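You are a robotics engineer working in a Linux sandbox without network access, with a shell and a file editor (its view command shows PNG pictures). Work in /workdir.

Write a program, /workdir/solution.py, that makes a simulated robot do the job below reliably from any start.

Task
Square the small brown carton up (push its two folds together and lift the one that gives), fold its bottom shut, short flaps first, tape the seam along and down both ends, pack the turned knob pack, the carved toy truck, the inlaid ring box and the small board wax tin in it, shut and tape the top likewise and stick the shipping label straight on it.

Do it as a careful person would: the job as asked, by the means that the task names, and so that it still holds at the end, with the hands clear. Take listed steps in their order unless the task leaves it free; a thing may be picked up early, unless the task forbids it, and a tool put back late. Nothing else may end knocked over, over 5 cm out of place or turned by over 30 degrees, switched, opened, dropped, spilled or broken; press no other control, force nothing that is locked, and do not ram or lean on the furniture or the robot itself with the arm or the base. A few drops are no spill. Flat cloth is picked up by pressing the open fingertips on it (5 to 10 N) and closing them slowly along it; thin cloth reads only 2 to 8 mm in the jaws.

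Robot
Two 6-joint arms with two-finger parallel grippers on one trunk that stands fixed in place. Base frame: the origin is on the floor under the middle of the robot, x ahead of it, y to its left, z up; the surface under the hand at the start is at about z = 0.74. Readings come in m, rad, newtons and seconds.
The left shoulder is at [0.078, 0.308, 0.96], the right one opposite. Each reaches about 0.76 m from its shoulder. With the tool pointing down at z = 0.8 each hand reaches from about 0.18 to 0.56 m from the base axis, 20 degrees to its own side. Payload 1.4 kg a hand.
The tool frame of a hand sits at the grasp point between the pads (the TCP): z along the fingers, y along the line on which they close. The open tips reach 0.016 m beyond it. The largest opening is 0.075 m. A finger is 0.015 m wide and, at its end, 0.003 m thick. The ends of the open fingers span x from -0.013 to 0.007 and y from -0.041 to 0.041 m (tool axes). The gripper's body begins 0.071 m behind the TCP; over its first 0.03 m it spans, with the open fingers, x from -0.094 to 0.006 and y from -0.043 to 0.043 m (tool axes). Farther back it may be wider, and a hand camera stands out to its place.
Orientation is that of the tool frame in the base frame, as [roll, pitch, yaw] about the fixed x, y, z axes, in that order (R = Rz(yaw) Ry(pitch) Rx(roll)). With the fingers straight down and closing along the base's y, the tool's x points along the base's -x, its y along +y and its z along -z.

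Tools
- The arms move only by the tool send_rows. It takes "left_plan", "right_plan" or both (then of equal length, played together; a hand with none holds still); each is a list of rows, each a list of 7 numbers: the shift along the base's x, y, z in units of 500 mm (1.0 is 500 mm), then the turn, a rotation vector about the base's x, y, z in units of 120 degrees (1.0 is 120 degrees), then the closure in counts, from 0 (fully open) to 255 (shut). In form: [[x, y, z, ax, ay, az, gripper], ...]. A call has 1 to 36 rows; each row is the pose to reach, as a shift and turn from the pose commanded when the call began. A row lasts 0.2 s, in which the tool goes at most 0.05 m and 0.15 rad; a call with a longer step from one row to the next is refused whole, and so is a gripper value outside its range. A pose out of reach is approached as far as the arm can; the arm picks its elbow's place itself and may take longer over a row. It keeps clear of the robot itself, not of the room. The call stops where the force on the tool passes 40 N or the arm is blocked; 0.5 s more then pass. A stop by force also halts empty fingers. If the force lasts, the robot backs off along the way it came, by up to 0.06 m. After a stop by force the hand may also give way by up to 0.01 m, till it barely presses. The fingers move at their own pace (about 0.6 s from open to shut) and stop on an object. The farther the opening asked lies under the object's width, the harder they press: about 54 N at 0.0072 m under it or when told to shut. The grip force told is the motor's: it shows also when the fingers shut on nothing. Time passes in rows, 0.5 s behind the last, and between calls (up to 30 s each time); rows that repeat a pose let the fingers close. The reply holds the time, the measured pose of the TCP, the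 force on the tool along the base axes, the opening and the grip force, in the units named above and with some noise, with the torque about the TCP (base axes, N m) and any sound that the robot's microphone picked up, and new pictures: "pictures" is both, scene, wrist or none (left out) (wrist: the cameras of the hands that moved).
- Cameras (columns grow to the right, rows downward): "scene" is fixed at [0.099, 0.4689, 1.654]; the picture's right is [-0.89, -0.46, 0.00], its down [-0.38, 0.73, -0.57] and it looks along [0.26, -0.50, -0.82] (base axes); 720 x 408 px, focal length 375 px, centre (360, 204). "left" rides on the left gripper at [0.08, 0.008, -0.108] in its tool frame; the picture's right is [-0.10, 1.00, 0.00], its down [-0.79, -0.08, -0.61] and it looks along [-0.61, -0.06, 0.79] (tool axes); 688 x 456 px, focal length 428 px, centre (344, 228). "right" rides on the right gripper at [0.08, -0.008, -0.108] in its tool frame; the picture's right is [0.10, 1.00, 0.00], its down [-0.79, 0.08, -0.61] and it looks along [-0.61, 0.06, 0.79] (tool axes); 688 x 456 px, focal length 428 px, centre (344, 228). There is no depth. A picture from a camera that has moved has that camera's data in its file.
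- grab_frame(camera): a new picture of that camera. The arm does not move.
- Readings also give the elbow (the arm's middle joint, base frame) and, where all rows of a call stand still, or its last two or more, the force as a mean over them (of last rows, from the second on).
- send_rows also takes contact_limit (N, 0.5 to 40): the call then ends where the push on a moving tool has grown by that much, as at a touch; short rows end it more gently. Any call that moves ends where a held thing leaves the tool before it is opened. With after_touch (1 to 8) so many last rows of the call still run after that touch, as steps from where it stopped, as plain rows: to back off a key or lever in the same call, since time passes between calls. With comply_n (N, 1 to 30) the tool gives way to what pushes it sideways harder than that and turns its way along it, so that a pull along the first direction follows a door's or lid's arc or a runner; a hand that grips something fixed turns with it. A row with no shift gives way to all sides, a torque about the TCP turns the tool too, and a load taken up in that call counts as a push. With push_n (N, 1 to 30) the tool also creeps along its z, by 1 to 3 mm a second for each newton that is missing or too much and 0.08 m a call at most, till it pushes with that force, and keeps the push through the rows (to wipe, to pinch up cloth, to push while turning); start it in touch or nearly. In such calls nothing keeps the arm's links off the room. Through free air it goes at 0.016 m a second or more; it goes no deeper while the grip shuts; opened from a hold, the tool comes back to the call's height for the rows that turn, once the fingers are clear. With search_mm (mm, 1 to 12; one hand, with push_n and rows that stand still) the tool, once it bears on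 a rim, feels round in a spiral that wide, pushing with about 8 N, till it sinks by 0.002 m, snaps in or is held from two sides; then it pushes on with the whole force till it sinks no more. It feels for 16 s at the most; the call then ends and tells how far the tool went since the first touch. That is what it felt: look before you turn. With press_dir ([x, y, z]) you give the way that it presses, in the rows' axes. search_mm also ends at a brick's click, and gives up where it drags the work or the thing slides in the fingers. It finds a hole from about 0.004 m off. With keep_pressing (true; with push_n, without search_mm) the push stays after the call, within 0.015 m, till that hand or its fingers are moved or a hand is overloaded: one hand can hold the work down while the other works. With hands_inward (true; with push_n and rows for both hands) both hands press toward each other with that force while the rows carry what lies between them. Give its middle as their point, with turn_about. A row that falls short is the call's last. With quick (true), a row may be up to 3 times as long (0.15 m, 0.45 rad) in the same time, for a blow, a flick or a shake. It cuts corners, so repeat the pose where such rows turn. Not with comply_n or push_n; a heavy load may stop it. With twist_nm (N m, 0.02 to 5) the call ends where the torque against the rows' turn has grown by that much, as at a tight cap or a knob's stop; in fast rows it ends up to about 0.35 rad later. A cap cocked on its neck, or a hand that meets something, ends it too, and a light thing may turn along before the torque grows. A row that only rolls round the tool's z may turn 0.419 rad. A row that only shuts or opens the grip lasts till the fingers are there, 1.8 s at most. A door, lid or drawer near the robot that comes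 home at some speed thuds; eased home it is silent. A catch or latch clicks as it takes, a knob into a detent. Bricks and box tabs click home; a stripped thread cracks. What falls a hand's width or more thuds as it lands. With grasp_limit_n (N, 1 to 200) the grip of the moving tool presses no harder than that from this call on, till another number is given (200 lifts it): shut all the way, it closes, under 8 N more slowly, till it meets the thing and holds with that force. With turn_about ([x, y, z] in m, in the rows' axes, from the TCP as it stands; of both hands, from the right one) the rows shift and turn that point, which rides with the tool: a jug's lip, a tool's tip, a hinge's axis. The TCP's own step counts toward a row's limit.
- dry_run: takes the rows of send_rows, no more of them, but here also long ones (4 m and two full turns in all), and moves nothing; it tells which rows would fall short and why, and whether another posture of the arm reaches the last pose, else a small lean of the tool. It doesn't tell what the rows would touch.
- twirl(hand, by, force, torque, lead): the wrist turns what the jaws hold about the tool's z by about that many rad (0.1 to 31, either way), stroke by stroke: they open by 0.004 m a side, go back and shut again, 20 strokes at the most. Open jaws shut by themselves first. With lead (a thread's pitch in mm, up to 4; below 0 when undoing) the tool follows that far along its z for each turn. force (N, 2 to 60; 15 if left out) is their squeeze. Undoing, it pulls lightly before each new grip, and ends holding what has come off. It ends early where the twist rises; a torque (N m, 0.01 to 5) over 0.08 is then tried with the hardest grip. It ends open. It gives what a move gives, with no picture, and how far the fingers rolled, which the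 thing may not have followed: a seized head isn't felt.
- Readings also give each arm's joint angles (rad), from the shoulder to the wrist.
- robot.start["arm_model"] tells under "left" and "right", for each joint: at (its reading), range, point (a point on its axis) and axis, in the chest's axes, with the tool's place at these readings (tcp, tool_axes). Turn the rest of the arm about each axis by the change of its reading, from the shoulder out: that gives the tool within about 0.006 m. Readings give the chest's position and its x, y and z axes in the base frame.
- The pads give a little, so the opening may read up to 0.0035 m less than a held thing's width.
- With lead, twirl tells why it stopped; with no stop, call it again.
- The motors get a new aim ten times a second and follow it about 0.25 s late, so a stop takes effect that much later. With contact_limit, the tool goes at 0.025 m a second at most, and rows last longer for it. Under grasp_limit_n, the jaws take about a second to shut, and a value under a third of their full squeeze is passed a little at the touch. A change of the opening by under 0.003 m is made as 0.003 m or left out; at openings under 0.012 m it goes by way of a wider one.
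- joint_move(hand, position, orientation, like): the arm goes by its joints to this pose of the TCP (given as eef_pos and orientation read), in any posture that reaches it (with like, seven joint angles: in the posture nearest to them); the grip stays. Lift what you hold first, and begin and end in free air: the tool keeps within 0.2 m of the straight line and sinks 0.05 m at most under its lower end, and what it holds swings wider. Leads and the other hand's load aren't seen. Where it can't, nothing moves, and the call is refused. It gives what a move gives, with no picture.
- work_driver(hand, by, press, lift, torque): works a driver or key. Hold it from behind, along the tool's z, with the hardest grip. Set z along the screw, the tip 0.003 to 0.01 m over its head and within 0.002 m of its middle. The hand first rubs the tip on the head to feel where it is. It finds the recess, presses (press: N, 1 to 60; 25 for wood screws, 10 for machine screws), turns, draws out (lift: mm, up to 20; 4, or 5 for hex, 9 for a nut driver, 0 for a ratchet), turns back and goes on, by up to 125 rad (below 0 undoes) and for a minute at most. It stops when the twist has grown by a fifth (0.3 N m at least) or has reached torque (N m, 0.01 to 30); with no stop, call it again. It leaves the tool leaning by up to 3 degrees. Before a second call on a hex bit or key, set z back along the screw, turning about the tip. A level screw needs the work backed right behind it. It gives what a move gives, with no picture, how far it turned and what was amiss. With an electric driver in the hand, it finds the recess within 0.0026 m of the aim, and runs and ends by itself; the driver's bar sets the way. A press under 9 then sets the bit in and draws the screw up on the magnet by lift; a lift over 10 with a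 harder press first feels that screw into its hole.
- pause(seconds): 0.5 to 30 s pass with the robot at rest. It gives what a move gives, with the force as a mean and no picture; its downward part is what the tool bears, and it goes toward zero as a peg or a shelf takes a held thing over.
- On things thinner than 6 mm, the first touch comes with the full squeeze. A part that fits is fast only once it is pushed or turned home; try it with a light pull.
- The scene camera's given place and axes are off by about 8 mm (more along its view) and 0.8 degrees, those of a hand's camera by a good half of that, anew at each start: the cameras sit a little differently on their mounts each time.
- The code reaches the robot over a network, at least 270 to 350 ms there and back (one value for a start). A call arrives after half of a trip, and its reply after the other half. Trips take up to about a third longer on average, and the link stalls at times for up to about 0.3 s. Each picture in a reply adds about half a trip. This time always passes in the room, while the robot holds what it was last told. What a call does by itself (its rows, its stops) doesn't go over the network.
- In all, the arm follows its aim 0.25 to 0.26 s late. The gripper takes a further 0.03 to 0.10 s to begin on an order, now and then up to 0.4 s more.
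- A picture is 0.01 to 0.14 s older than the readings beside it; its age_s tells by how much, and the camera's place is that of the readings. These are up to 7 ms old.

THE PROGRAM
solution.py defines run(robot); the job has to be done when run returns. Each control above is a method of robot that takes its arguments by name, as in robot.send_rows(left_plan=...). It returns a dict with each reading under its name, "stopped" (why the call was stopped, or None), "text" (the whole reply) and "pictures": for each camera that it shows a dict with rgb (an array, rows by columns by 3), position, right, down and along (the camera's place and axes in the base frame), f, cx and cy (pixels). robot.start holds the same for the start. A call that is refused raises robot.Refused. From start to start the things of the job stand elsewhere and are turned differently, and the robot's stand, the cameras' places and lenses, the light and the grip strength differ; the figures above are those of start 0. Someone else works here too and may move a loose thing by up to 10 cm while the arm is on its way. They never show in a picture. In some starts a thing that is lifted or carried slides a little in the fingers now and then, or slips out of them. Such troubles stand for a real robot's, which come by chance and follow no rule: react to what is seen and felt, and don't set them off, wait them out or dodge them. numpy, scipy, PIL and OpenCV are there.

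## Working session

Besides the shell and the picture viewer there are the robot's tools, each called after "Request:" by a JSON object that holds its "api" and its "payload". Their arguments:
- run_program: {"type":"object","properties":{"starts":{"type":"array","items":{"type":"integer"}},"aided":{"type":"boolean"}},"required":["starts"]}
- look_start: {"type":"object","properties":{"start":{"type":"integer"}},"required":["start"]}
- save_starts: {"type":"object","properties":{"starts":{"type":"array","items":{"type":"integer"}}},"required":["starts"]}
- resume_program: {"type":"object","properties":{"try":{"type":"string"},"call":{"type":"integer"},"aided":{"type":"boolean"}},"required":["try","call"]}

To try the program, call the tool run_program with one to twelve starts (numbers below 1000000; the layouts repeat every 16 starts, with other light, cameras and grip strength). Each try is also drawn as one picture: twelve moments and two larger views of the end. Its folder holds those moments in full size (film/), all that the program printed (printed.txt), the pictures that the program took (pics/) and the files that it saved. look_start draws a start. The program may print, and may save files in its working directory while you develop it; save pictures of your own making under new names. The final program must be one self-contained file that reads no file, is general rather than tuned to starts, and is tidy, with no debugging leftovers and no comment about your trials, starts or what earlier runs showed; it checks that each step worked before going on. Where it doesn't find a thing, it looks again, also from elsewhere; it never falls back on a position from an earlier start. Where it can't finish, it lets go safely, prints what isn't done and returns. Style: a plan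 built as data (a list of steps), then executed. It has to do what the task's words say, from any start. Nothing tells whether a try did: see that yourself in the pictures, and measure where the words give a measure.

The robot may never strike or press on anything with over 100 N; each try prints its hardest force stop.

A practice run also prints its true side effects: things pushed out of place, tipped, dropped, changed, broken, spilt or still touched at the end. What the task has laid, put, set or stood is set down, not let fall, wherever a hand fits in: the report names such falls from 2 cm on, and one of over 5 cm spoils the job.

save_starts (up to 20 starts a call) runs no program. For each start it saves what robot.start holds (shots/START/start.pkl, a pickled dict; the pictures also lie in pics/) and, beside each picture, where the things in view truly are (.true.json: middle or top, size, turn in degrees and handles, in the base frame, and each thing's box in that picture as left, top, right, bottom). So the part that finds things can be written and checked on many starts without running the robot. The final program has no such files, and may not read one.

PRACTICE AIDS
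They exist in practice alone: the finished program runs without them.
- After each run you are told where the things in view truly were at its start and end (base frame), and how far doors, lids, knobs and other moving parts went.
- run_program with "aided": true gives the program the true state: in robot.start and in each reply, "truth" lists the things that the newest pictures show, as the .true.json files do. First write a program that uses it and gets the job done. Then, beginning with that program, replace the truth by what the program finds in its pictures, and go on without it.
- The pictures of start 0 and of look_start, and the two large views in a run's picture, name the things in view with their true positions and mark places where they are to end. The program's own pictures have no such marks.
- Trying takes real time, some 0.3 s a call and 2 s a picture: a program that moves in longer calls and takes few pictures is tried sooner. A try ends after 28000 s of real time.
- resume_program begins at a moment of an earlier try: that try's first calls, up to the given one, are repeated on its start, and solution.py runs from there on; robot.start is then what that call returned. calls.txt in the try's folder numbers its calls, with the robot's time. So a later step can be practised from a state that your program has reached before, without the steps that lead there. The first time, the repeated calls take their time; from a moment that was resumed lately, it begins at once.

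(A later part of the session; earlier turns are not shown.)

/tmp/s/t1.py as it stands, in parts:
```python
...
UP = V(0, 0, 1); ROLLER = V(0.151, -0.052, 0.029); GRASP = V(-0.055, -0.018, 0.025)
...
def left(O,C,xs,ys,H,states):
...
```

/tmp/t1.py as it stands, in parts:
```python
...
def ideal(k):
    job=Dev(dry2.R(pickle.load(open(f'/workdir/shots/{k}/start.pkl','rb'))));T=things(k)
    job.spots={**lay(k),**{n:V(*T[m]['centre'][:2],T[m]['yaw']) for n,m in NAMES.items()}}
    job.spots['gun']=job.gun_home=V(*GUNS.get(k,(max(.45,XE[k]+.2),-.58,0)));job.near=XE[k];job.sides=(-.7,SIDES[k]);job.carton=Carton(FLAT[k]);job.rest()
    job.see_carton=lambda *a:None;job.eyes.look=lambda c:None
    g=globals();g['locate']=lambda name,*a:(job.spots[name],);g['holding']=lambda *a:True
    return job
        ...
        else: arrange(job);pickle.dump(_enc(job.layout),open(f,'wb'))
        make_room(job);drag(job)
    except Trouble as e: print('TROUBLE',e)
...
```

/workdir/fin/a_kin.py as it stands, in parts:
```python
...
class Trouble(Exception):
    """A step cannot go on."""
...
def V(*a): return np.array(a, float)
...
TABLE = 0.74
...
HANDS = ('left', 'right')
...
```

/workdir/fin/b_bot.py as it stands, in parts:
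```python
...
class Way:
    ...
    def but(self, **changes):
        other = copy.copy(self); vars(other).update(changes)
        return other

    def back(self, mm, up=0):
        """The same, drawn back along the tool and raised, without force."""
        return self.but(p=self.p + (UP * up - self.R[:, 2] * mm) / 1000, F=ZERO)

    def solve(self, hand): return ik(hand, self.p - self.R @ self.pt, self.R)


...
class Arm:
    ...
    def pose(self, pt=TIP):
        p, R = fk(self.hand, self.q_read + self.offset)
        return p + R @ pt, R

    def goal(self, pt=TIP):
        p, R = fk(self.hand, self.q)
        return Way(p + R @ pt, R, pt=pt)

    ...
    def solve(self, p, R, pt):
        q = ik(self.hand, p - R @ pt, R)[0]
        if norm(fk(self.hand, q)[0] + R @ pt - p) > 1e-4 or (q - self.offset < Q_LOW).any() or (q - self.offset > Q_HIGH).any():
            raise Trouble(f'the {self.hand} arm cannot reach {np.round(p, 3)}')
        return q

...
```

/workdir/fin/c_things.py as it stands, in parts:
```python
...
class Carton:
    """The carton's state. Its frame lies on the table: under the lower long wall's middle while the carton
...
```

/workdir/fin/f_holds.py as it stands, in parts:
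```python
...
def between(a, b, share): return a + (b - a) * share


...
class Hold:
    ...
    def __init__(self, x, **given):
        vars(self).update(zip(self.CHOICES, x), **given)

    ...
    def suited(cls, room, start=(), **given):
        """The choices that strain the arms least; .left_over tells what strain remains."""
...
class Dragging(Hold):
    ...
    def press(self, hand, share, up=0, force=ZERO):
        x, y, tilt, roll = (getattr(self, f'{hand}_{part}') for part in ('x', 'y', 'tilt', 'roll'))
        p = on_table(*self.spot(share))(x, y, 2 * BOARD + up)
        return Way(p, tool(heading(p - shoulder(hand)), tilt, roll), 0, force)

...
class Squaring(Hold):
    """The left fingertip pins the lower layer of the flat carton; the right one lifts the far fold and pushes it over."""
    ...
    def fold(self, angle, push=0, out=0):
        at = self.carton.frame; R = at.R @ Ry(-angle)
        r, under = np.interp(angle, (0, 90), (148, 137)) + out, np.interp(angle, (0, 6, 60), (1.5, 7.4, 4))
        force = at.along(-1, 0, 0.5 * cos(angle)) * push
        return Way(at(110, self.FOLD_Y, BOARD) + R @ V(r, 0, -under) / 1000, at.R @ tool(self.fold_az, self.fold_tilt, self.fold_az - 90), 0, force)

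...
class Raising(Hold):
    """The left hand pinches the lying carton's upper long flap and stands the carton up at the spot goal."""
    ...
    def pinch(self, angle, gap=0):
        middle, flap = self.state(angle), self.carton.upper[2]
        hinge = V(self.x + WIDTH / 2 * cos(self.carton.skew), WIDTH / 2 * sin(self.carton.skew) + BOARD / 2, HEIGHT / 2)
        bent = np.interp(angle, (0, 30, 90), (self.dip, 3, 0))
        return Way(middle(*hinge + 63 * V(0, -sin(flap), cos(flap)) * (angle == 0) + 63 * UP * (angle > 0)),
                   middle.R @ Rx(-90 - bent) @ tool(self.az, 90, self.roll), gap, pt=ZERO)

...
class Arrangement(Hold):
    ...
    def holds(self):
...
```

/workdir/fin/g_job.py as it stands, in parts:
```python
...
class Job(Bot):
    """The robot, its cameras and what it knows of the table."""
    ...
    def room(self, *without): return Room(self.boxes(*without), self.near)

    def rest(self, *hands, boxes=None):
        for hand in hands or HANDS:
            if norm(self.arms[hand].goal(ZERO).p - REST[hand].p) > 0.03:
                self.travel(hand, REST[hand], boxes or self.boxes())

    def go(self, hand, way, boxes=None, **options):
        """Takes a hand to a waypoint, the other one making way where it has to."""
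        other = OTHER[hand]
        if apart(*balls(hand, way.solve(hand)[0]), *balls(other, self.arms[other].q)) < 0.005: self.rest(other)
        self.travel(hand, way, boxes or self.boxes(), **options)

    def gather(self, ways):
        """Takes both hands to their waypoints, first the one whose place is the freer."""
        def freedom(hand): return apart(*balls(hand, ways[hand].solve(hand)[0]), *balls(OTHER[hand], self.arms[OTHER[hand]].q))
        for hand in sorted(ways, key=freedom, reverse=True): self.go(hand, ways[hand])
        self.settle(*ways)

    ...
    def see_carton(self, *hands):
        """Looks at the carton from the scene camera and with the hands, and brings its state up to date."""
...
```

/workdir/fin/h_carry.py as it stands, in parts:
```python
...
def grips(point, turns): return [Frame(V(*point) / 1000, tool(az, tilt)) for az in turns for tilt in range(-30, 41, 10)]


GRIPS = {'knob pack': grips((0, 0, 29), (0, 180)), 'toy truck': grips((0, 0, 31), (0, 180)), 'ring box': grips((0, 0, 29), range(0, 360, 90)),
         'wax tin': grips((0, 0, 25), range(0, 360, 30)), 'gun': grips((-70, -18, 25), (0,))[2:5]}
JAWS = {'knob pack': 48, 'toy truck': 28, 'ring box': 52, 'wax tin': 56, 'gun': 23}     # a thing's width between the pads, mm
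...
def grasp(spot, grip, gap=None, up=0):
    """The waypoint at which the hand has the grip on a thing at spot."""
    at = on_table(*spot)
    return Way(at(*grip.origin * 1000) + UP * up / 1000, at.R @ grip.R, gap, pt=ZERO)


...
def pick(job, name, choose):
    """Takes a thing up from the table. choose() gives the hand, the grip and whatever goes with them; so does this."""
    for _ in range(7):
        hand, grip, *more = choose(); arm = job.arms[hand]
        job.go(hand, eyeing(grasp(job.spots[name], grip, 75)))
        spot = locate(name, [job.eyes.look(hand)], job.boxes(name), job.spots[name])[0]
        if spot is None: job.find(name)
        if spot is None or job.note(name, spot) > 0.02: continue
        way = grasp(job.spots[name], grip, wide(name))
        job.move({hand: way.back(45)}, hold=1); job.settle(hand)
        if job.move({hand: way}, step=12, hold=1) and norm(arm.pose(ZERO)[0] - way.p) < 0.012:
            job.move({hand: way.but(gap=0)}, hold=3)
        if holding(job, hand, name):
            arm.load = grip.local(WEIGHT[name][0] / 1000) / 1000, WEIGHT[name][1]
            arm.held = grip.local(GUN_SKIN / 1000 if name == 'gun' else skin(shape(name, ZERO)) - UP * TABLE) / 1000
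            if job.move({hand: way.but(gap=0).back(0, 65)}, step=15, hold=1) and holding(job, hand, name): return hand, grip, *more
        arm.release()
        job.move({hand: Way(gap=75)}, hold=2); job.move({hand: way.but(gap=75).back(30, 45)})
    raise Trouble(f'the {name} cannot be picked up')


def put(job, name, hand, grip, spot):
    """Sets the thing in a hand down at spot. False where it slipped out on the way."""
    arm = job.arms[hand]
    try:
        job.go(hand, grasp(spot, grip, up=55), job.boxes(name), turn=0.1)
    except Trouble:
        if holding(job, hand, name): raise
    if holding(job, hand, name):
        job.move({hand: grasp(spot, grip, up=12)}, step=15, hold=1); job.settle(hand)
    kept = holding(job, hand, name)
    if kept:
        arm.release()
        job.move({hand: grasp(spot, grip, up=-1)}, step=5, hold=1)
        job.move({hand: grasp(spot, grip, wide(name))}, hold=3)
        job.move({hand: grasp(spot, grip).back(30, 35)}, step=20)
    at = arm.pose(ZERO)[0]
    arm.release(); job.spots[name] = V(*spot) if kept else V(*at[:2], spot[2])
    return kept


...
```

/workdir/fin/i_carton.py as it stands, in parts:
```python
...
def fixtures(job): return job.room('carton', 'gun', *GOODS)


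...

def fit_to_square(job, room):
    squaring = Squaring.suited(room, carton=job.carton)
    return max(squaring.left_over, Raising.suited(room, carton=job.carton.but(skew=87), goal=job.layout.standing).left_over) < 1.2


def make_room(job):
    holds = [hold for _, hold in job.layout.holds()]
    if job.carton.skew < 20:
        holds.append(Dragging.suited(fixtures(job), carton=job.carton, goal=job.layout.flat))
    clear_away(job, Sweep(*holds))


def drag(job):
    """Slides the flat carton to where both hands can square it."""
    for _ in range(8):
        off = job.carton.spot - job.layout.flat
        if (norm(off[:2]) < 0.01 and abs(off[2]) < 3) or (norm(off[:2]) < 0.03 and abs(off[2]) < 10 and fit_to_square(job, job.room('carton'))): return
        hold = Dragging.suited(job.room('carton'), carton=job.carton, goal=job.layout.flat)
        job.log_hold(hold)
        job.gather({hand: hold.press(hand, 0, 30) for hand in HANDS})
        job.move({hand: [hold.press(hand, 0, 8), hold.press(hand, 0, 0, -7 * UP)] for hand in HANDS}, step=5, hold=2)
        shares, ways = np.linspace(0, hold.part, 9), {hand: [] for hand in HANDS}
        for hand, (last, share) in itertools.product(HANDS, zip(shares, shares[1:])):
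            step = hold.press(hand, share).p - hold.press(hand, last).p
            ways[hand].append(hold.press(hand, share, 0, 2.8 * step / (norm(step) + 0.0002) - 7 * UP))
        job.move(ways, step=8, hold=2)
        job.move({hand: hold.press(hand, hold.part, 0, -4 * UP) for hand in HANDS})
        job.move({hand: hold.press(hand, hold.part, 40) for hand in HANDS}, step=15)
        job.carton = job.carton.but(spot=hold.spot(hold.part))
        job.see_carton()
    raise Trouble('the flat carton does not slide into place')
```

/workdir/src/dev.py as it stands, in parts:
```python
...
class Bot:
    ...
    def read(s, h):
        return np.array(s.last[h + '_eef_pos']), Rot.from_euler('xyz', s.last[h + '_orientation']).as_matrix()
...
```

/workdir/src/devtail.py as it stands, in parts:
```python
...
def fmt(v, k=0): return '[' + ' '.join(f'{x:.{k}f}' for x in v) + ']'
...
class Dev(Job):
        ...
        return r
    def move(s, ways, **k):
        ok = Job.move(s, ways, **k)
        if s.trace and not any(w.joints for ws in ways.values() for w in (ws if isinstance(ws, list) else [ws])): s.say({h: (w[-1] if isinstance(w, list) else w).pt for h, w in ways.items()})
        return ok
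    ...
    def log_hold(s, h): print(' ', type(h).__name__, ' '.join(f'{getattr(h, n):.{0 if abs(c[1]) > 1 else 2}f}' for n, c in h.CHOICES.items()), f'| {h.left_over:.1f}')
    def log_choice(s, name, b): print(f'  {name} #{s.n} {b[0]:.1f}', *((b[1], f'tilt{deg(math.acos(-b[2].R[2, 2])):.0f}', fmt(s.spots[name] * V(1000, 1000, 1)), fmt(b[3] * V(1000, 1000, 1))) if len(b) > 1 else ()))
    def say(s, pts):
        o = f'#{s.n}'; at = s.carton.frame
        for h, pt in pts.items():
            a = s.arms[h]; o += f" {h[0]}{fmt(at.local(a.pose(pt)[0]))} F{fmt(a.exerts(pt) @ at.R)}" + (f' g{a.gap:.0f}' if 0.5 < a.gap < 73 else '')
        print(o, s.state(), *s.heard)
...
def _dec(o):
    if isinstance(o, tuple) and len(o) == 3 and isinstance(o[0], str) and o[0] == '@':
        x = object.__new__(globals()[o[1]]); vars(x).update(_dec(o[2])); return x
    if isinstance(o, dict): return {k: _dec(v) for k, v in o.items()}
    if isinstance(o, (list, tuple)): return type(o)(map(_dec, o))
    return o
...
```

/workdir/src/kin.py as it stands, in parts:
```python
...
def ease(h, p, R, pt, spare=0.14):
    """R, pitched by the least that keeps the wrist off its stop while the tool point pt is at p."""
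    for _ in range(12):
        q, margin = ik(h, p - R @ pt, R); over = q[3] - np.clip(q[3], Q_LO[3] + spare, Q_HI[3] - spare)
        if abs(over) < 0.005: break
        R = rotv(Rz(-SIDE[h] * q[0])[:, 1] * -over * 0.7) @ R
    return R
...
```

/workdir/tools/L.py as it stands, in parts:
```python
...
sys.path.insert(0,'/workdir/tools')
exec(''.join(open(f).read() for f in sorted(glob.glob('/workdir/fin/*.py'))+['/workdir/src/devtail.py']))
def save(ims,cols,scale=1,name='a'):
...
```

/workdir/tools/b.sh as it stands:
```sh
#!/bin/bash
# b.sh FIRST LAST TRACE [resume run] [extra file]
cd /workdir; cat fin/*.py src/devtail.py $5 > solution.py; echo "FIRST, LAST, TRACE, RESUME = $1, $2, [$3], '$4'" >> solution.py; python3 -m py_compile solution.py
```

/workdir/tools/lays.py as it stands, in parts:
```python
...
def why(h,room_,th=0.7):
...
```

```bash
cd /workdir && python3 - <<'E'
p='fin/h_carry.py';s=open(p).read()
s=s.replace("grips((-70, -18, 25), (0,))[2:5]","grips((-75, -18, 25), (0,))[2:7]")
open(p,'w').write(s)
E
cat >> fin/i_carton.py <<'E'


def pin_lower_layer(job, hold):
    """Feels with the left fingertip for the narrow ledge by which the lower layer juts out, and presses on it."""
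    def height(y):
        job.move({'left': [job.left.goal().back(0, 14), hold.pin(y - 5, 22)]}, step=12)
        job.move({'left': [hold.pin(y - 2, 13), hold.pin(y, 7), hold.pin(y, 7, 4)]}, step=4, hold=1)
        return (job.left.pose()[0][2] - TABLE) * 1000

    y, heights = -141, []
    while y < -108 and (len(heights) < 2 or heights[-1] < np.median(heights[:3]) + 5):
        y += 2; heights.append(height(y))
    job.log_text(f'ledge {y} {fmt(heights, 1)}')
    for y in y - V(2, 3.5, 1, 5):
        rise = height(y) - np.median(heights[:3])
        job.log_text(f'  {y} {rise:.1f}')
        if 1.3 < rise < 4.8: return job.move({'left': hold.pin(y, 6, 10)}, hold=1)
    return False


def square(job):
    """Pins the lower layer, lifts the far fold and pushes it past upright, so that the carton springs back to square."""
    for _ in range(4):
        hold = Squaring.suited(job.room('carton'), carton=job.carton)
        job.log_hold(hold)
        job.gather({'left': hold.pin(-146, 30), 'right': hold.fold(0, 0, 22).back(0, 25)})
        if pin_lower_layer(job, hold):
            job.move({'right': [hold.fold(0, 0, 18).back(0, 5), hold.fold(0, 0, 15).but(F=-1.5 * UP)]}, step=4, hold=1)
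            job.move({'right': hold.fold(0, 2)}, step=4, hold=1)
            for angles, step in (((3, 6, 12, 20, 30), 8), ((45, 60), 12), ((75, 90), 12), ((105, 120, hold.OVER), 12)):
                job.move({'right': [hold.fold(angle, 3) for angle in angles]}, step=step, hold=1)
            job.move({'right': hold.fold(hold.OVER, 3)}, hold=10)
            job.move({'right': [hold.fold(angle) for angle in (118, 103, 88, 73)] + [hold.fold(73).back(30, 30)]}, step=15)
            job.carton = job.carton.but(skew=87)
        job.move({'left': job.left.goal().back(45, 10)}, step=15)
        job.see_carton()
        if job.carton.skew > 75: return
    raise Trouble('the carton does not open')


def stand_up(job):
    """Pinches the lying carton's upper flap and stands the carton on its other end."""
    hold = Raising.suited(job.room('carton'), carton=job.carton, goal=job.layout.standing)
    job.log_hold(hold)
    job.rest('right')
    job.gather({'left': hold.pinch(0, 44).back(60)})
    job.move({'left': hold.pinch(0, 44)}, step=15, hold=1)
    job.move({'left': hold.pinch(0, 0)}, hold=3)
    if not 1.2 < job.left.gap < 6: raise Trouble('the flap is not between the fingers')
    job.move({'left': [hold.pinch(angle) for angle in range(10, 91, 10)]}, step=15, turn=0.08, hold=1)
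    job.move({'left': hold.pinch(90, 40)}, hold=2)
    job.move({'left': hold.pinch(90, 40).back(55)}, step=15)
    job.carton = job.carton.but(spot=hold.goal, lying=False)
    job.see_carton()
E
python3 - <<'E'
p='/workdir/src/devtail.py';s=open(p).read()
s=s.replace("    def say(s, pts):","    def log_text(s, t): print(' ', t)\n    def say(s, pts):",1)
s=s.replace("    def move(s, ways, **k):\n        ok = Job.move(s, ways, **k)","    def move(s, ways, **k):\n        if AIDED and s.trace: k.setdefault('pictures', 'scene') if s.trace == 2 else None\n        ok = Job.move(s, ways, **k)") if False else s
open(p,'w').write(s)
E
cat > fin/z_plan.py <<'E'

PLAN = [('survey', survey), ('arrange', arrange), ('make room', make_room), ('drag', drag), ('square', square), ('stand up', stand_up)]
E
sed -i 's/make_room(job);drag(job)/make_room(job);drag(job);job.carton=Carton(job.layout.flat);globals()["pin_lower_layer"]=lambda *a:True;square(job);job.left.gap=2;T0=Arm.take;Arm.take=lambda s,r:(T0(s,r),setattr(s,"gap",2.6))[0];stand_up(job);Arm.take=T0/; s/job.sides=(-.7,/job.sides=(-.76,/; s/GUNS={/GUNS={3:(.354,-.567,-21),4:(.605,-.655,-15),9:(.48,-.505,4),/' /tmp/t1.py
export OMP_NUM_THREADS=1; (python3 /tmp/t1.py 1,2,3 >/tmp/o1 2>&1 & python3 /tmp/t1.py 4,10,13 > /tmp/o2 2>&1; wait); cat /tmp/o1 /tmp/o2 | cut -c1-150; grep -n "truth" runs/053_start9/printed.txt | head -2; grep -n "truth\|pictures" src/dev2.py | cut -c1-200
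```

```text
== 1
  ring box #2 0.0 left tilt10 [349 29 31] [355 80 31]
  gun #17 0.0 right tilt10 [450 -580 0] [455 -640 -20]
  Dragging 0.00 0.00 0 -79 -32 25 0 140 -20 8 0 | 0.1
  Squaring -25 75 35 180 29 | 0.1
  Raising -5 43 18 90 0.14 -0.00 -0.02 | 0.5
  cpu 6 t 138
== 2
  toy truck #2 0.1 left tilt20 [490 38 -88] [492 120 2]
  wax tin #17 0.0 left tilt0 [343 -40 71] [352 100 116]
  ring box #32 0.1 left tilt30 [458 -61 90] [512 200 90]
  gun #47 0.1 right tilt20 [497 -580 0] [492 -640 0]
  Dragging 0.00 0.00 0 -91 -103 29 15 140 -20 8 0 | 1.1
  Squaring -24 75 35 180 29 | 0.0
  Raising 0 45 18 90 0.30 0.00 0.00 | 0.0
  cpu 6 t 203
== 3
  ring box #2 2.2 left tilt30 [394 2 -19] [381 60 -19]
  toy truck #17 0.0 left tilt0 [278 -17 30] [281 40 75]
  gun #32 0.9 right tilt10 [354 -567 -21] [361 -700 0]
  Dragging 0.00 0.00 0 -86 -21 29 10 140 -20 8 0 | 0.5
  Squaring -32 60 32 180 29 | 0.2
  Raising -4 43 18 90 0.59 -0.06 -0.01 | 0.4
  cpu 6 t 170
== 4
  ring box #2 2.1 left tilt40 [643 96 84] [600 140 84]
  toy truck #17 0.0 left tilt0 [375 83 -32] [400 140 -77]
  wax tin #32 0.0 left tilt10 [384 -74 106] [480 200 106]
  Dragging -0.02 -0.03 7 -85 -98 28 53 140 -20 8 0 | 0.3
  Squaring -24 75 35 180 29 | 0.1
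TROUBLE the right arm cannot reach [ 0.464 -0.27   0.932]
  cpu 7 t 142
== 10
  knob pack #2 0.4 left tilt20 [471 86 -10] [525 200 -55]
  gun #17 0.0 right tilt0 [459 -375 2] [505 -520 -20]
  Dragging -0.00 0.02 8 -64 29 20 19 117 -10 15 -15 | 0.0
  Dragging 0.00 0.00 0 -30 20 18 0 140 -20 8 0 | 0.0
  Dragging 0.00 0.00 0 -30 20 18 0 140 -20 8 0 | 0.0
  Squaring -25 75 35 180 29 | 0.0
TROUBLE the right arm cannot reach [ 0.424 -0.281  0.932]
  cpu 8 t 139
== 13
  ring box #2 0.0 left tilt0 [356 40 169] [359 100 214]
  gun #17 0.0 right tilt10 [450 -580 0] [479 -640 -20]
  Dragging 0.00 -0.00 -1 -84 -32 26 1 140 -20 8 0 | 0.1
  Squaring -25 75 35 180 29 | 0.5
  Raising -2 44 18 90 0.30 -0.00 0.01 | 10.9
  cpu 6 t 135
8:        s.T = {t['name'].replace('small brown ', ''): t for t in robot.start.get('truth', [])}
14:            for r in s.log: r['pictures'] = {}
17:        if r.get('truth'): s.T = {t['name'].replace('small brown ', ''): t for t in r['truth']}
```

```bash
cd /workdir && python3 - <<'E'
import re
p='fin/g_job.py';s=open(p).read()
s=s.replace('''    def go(self''','''    def hold(self, kind, room=None, **given):
        """The best hold of a kind for the carton as it is, sought also from the choices that the layout has made."""
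        tried = []
        for start in [(), *(hold.choices for _, hold in self.layout.holds() if type(hold) is kind)]:
            tried.append(kind.suited(room or self.room('carton'), start, **{'carton': self.carton, **given}))
            if tried[-1].left_over < 1: break
        best = min(tried, key=lambda hold: hold.left_over)
        self.log_hold(best)
        return best

    def withdraw(self, ways, **options):
        """Moves the hands towards their waypoints as far as they reach with ease."""
        for hand, way in ways.items():
            now = self.arms[hand].goal(way.pt)
            shares = [k for k in np.linspace(0, 1, 9) if way.but(p=between(now.p, way.p, k)).solve(hand)[1] > 0.04]
            ways[hand] = way.but(p=between(now.p, way.p, max(shares, default=0)))
        return self.move(ways, **{'step': 18, **options})

    def go(self''',1)
open(p,'w').write(s)
p='fin/f_holds.py';s=open(p).read()
s=s.replace("vars(self).update(zip(self.CHOICES, x), **given)","vars(self).update(zip(self.CHOICES, x), choices=x, **given)")
open(p,'w').write(s)
p='fin/i_carton.py';s=open(p).read()
a=s.index("def fit_to_square");b=s.index("def make_room")
s=s[:a]+'''def fit_to_square(job):
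    return job.hold(Squaring).left_over < 1.2 and job.hold(Raising, carton=job.carton.but(skew=87), goal=job.layout.standing).left_over < 1.2


'''+s[b:]
s=s.replace("fit_to_square(job, job.room('carton'))","fit_to_square(job)")
s=s.replace("Dragging.suited(fixtures(job), carton=job.carton, goal=job.layout.flat)","job.hold(Dragging, fixtures(job), goal=job.layout.flat)")
s=s.replace("Dragging.suited(job.room('carton'), carton=job.carton, goal=job.layout.flat)","job.hold(Dragging, goal=job.layout.flat)")
s=s.replace("Squaring.suited(job.room('carton'), carton=job.carton)","job.hold(Squaring)").replace("Raising.suited(job.room('carton'), carton=job.carton, goal=job.layout.standing)","job.hold(Raising, goal=job.layout.standing)")
s=re.sub(r" *job.log_hold\(hold\)\n","",s)
s=s.replace("(118, 103, 88, 73)] + [hold.fold(73).back(30, 30)]}","(118, 103, 88, 73, 58)]}")
s=s.replace("job.move({'left': job.left.goal().back(45, 10)}, step=15)","job.withdraw({'left': job.left.goal().back(45, 10)})").replace("job.move({'left': hold.pinch(90, 40).back(55)}, step=15)","job.withdraw({'left': hold.pinch(90, 40).back(55)})")
s=s.replace("job.move({hand: hold.press(hand, hold.part, 40) for hand in HANDS}, step=15)","job.withdraw({hand: hold.press(hand, hold.part, 40) for hand in HANDS})")
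open(p,'w').write(s)
p='fin/h_carry.py';s=open(p).read()
s=s.replace("job.move({hand: way.but(gap=75).back(30, 45)})","job.withdraw({hand: way.but(gap=75).back(30, 45)})").replace("job.move({hand: grasp(spot, grip).back(30, 35)}, step=20)","job.withdraw({hand: grasp(spot, grip).back(30, 35)})").replace("job.move({hand: way.but(gap=0).back(0, 65)}, step=15, hold=1)","job.withdraw({hand: way.but(gap=0).back(0, 65)}, hold=1)")
open(p,'w').write(s)
E
cat > /tmp/t3.py <<'E'
exec(open('/tmp/t1.py').read().split("if __name__")[0])
job=ideal(13);job.layout=a=_dec(pickle.load(open('/tmp/lay13.pkl','rb')));make_room(job);job.carton=Carton(a.flat,skew=87)
h=job.hold(Raising,goal=a.standing);print(why(h,job.room('carton')))
E
export OMP_NUM_THREADS=1; python3 /tmp/t3.py; python3 /tmp/t1.py 4 | tail -4; tools/b.sh 0 5 "" 
```

```text
  Dragging 0.00 -0.00 -1 -84 -32 26 1 140 -20 8 0 | 0.1
  ring box #2 0.0 left tilt0 [356 40 169] [359 100 214]
  gun #17 0.0 right tilt10 [450 -580 0] [479 -640 -20]
  Raising -5 43 18 90 0.46 -0.05 -0.02 | 0.1

  Dragging -0.02 -0.03 7 -85 -98 28 53 140 -20 8 0 | 0.3
  Squaring -24 75 35 180 29 | 0.1
  Raising 0 45 18 90 0.30 0.00 0.00 | 0.0
  cpu 8 t 170
```

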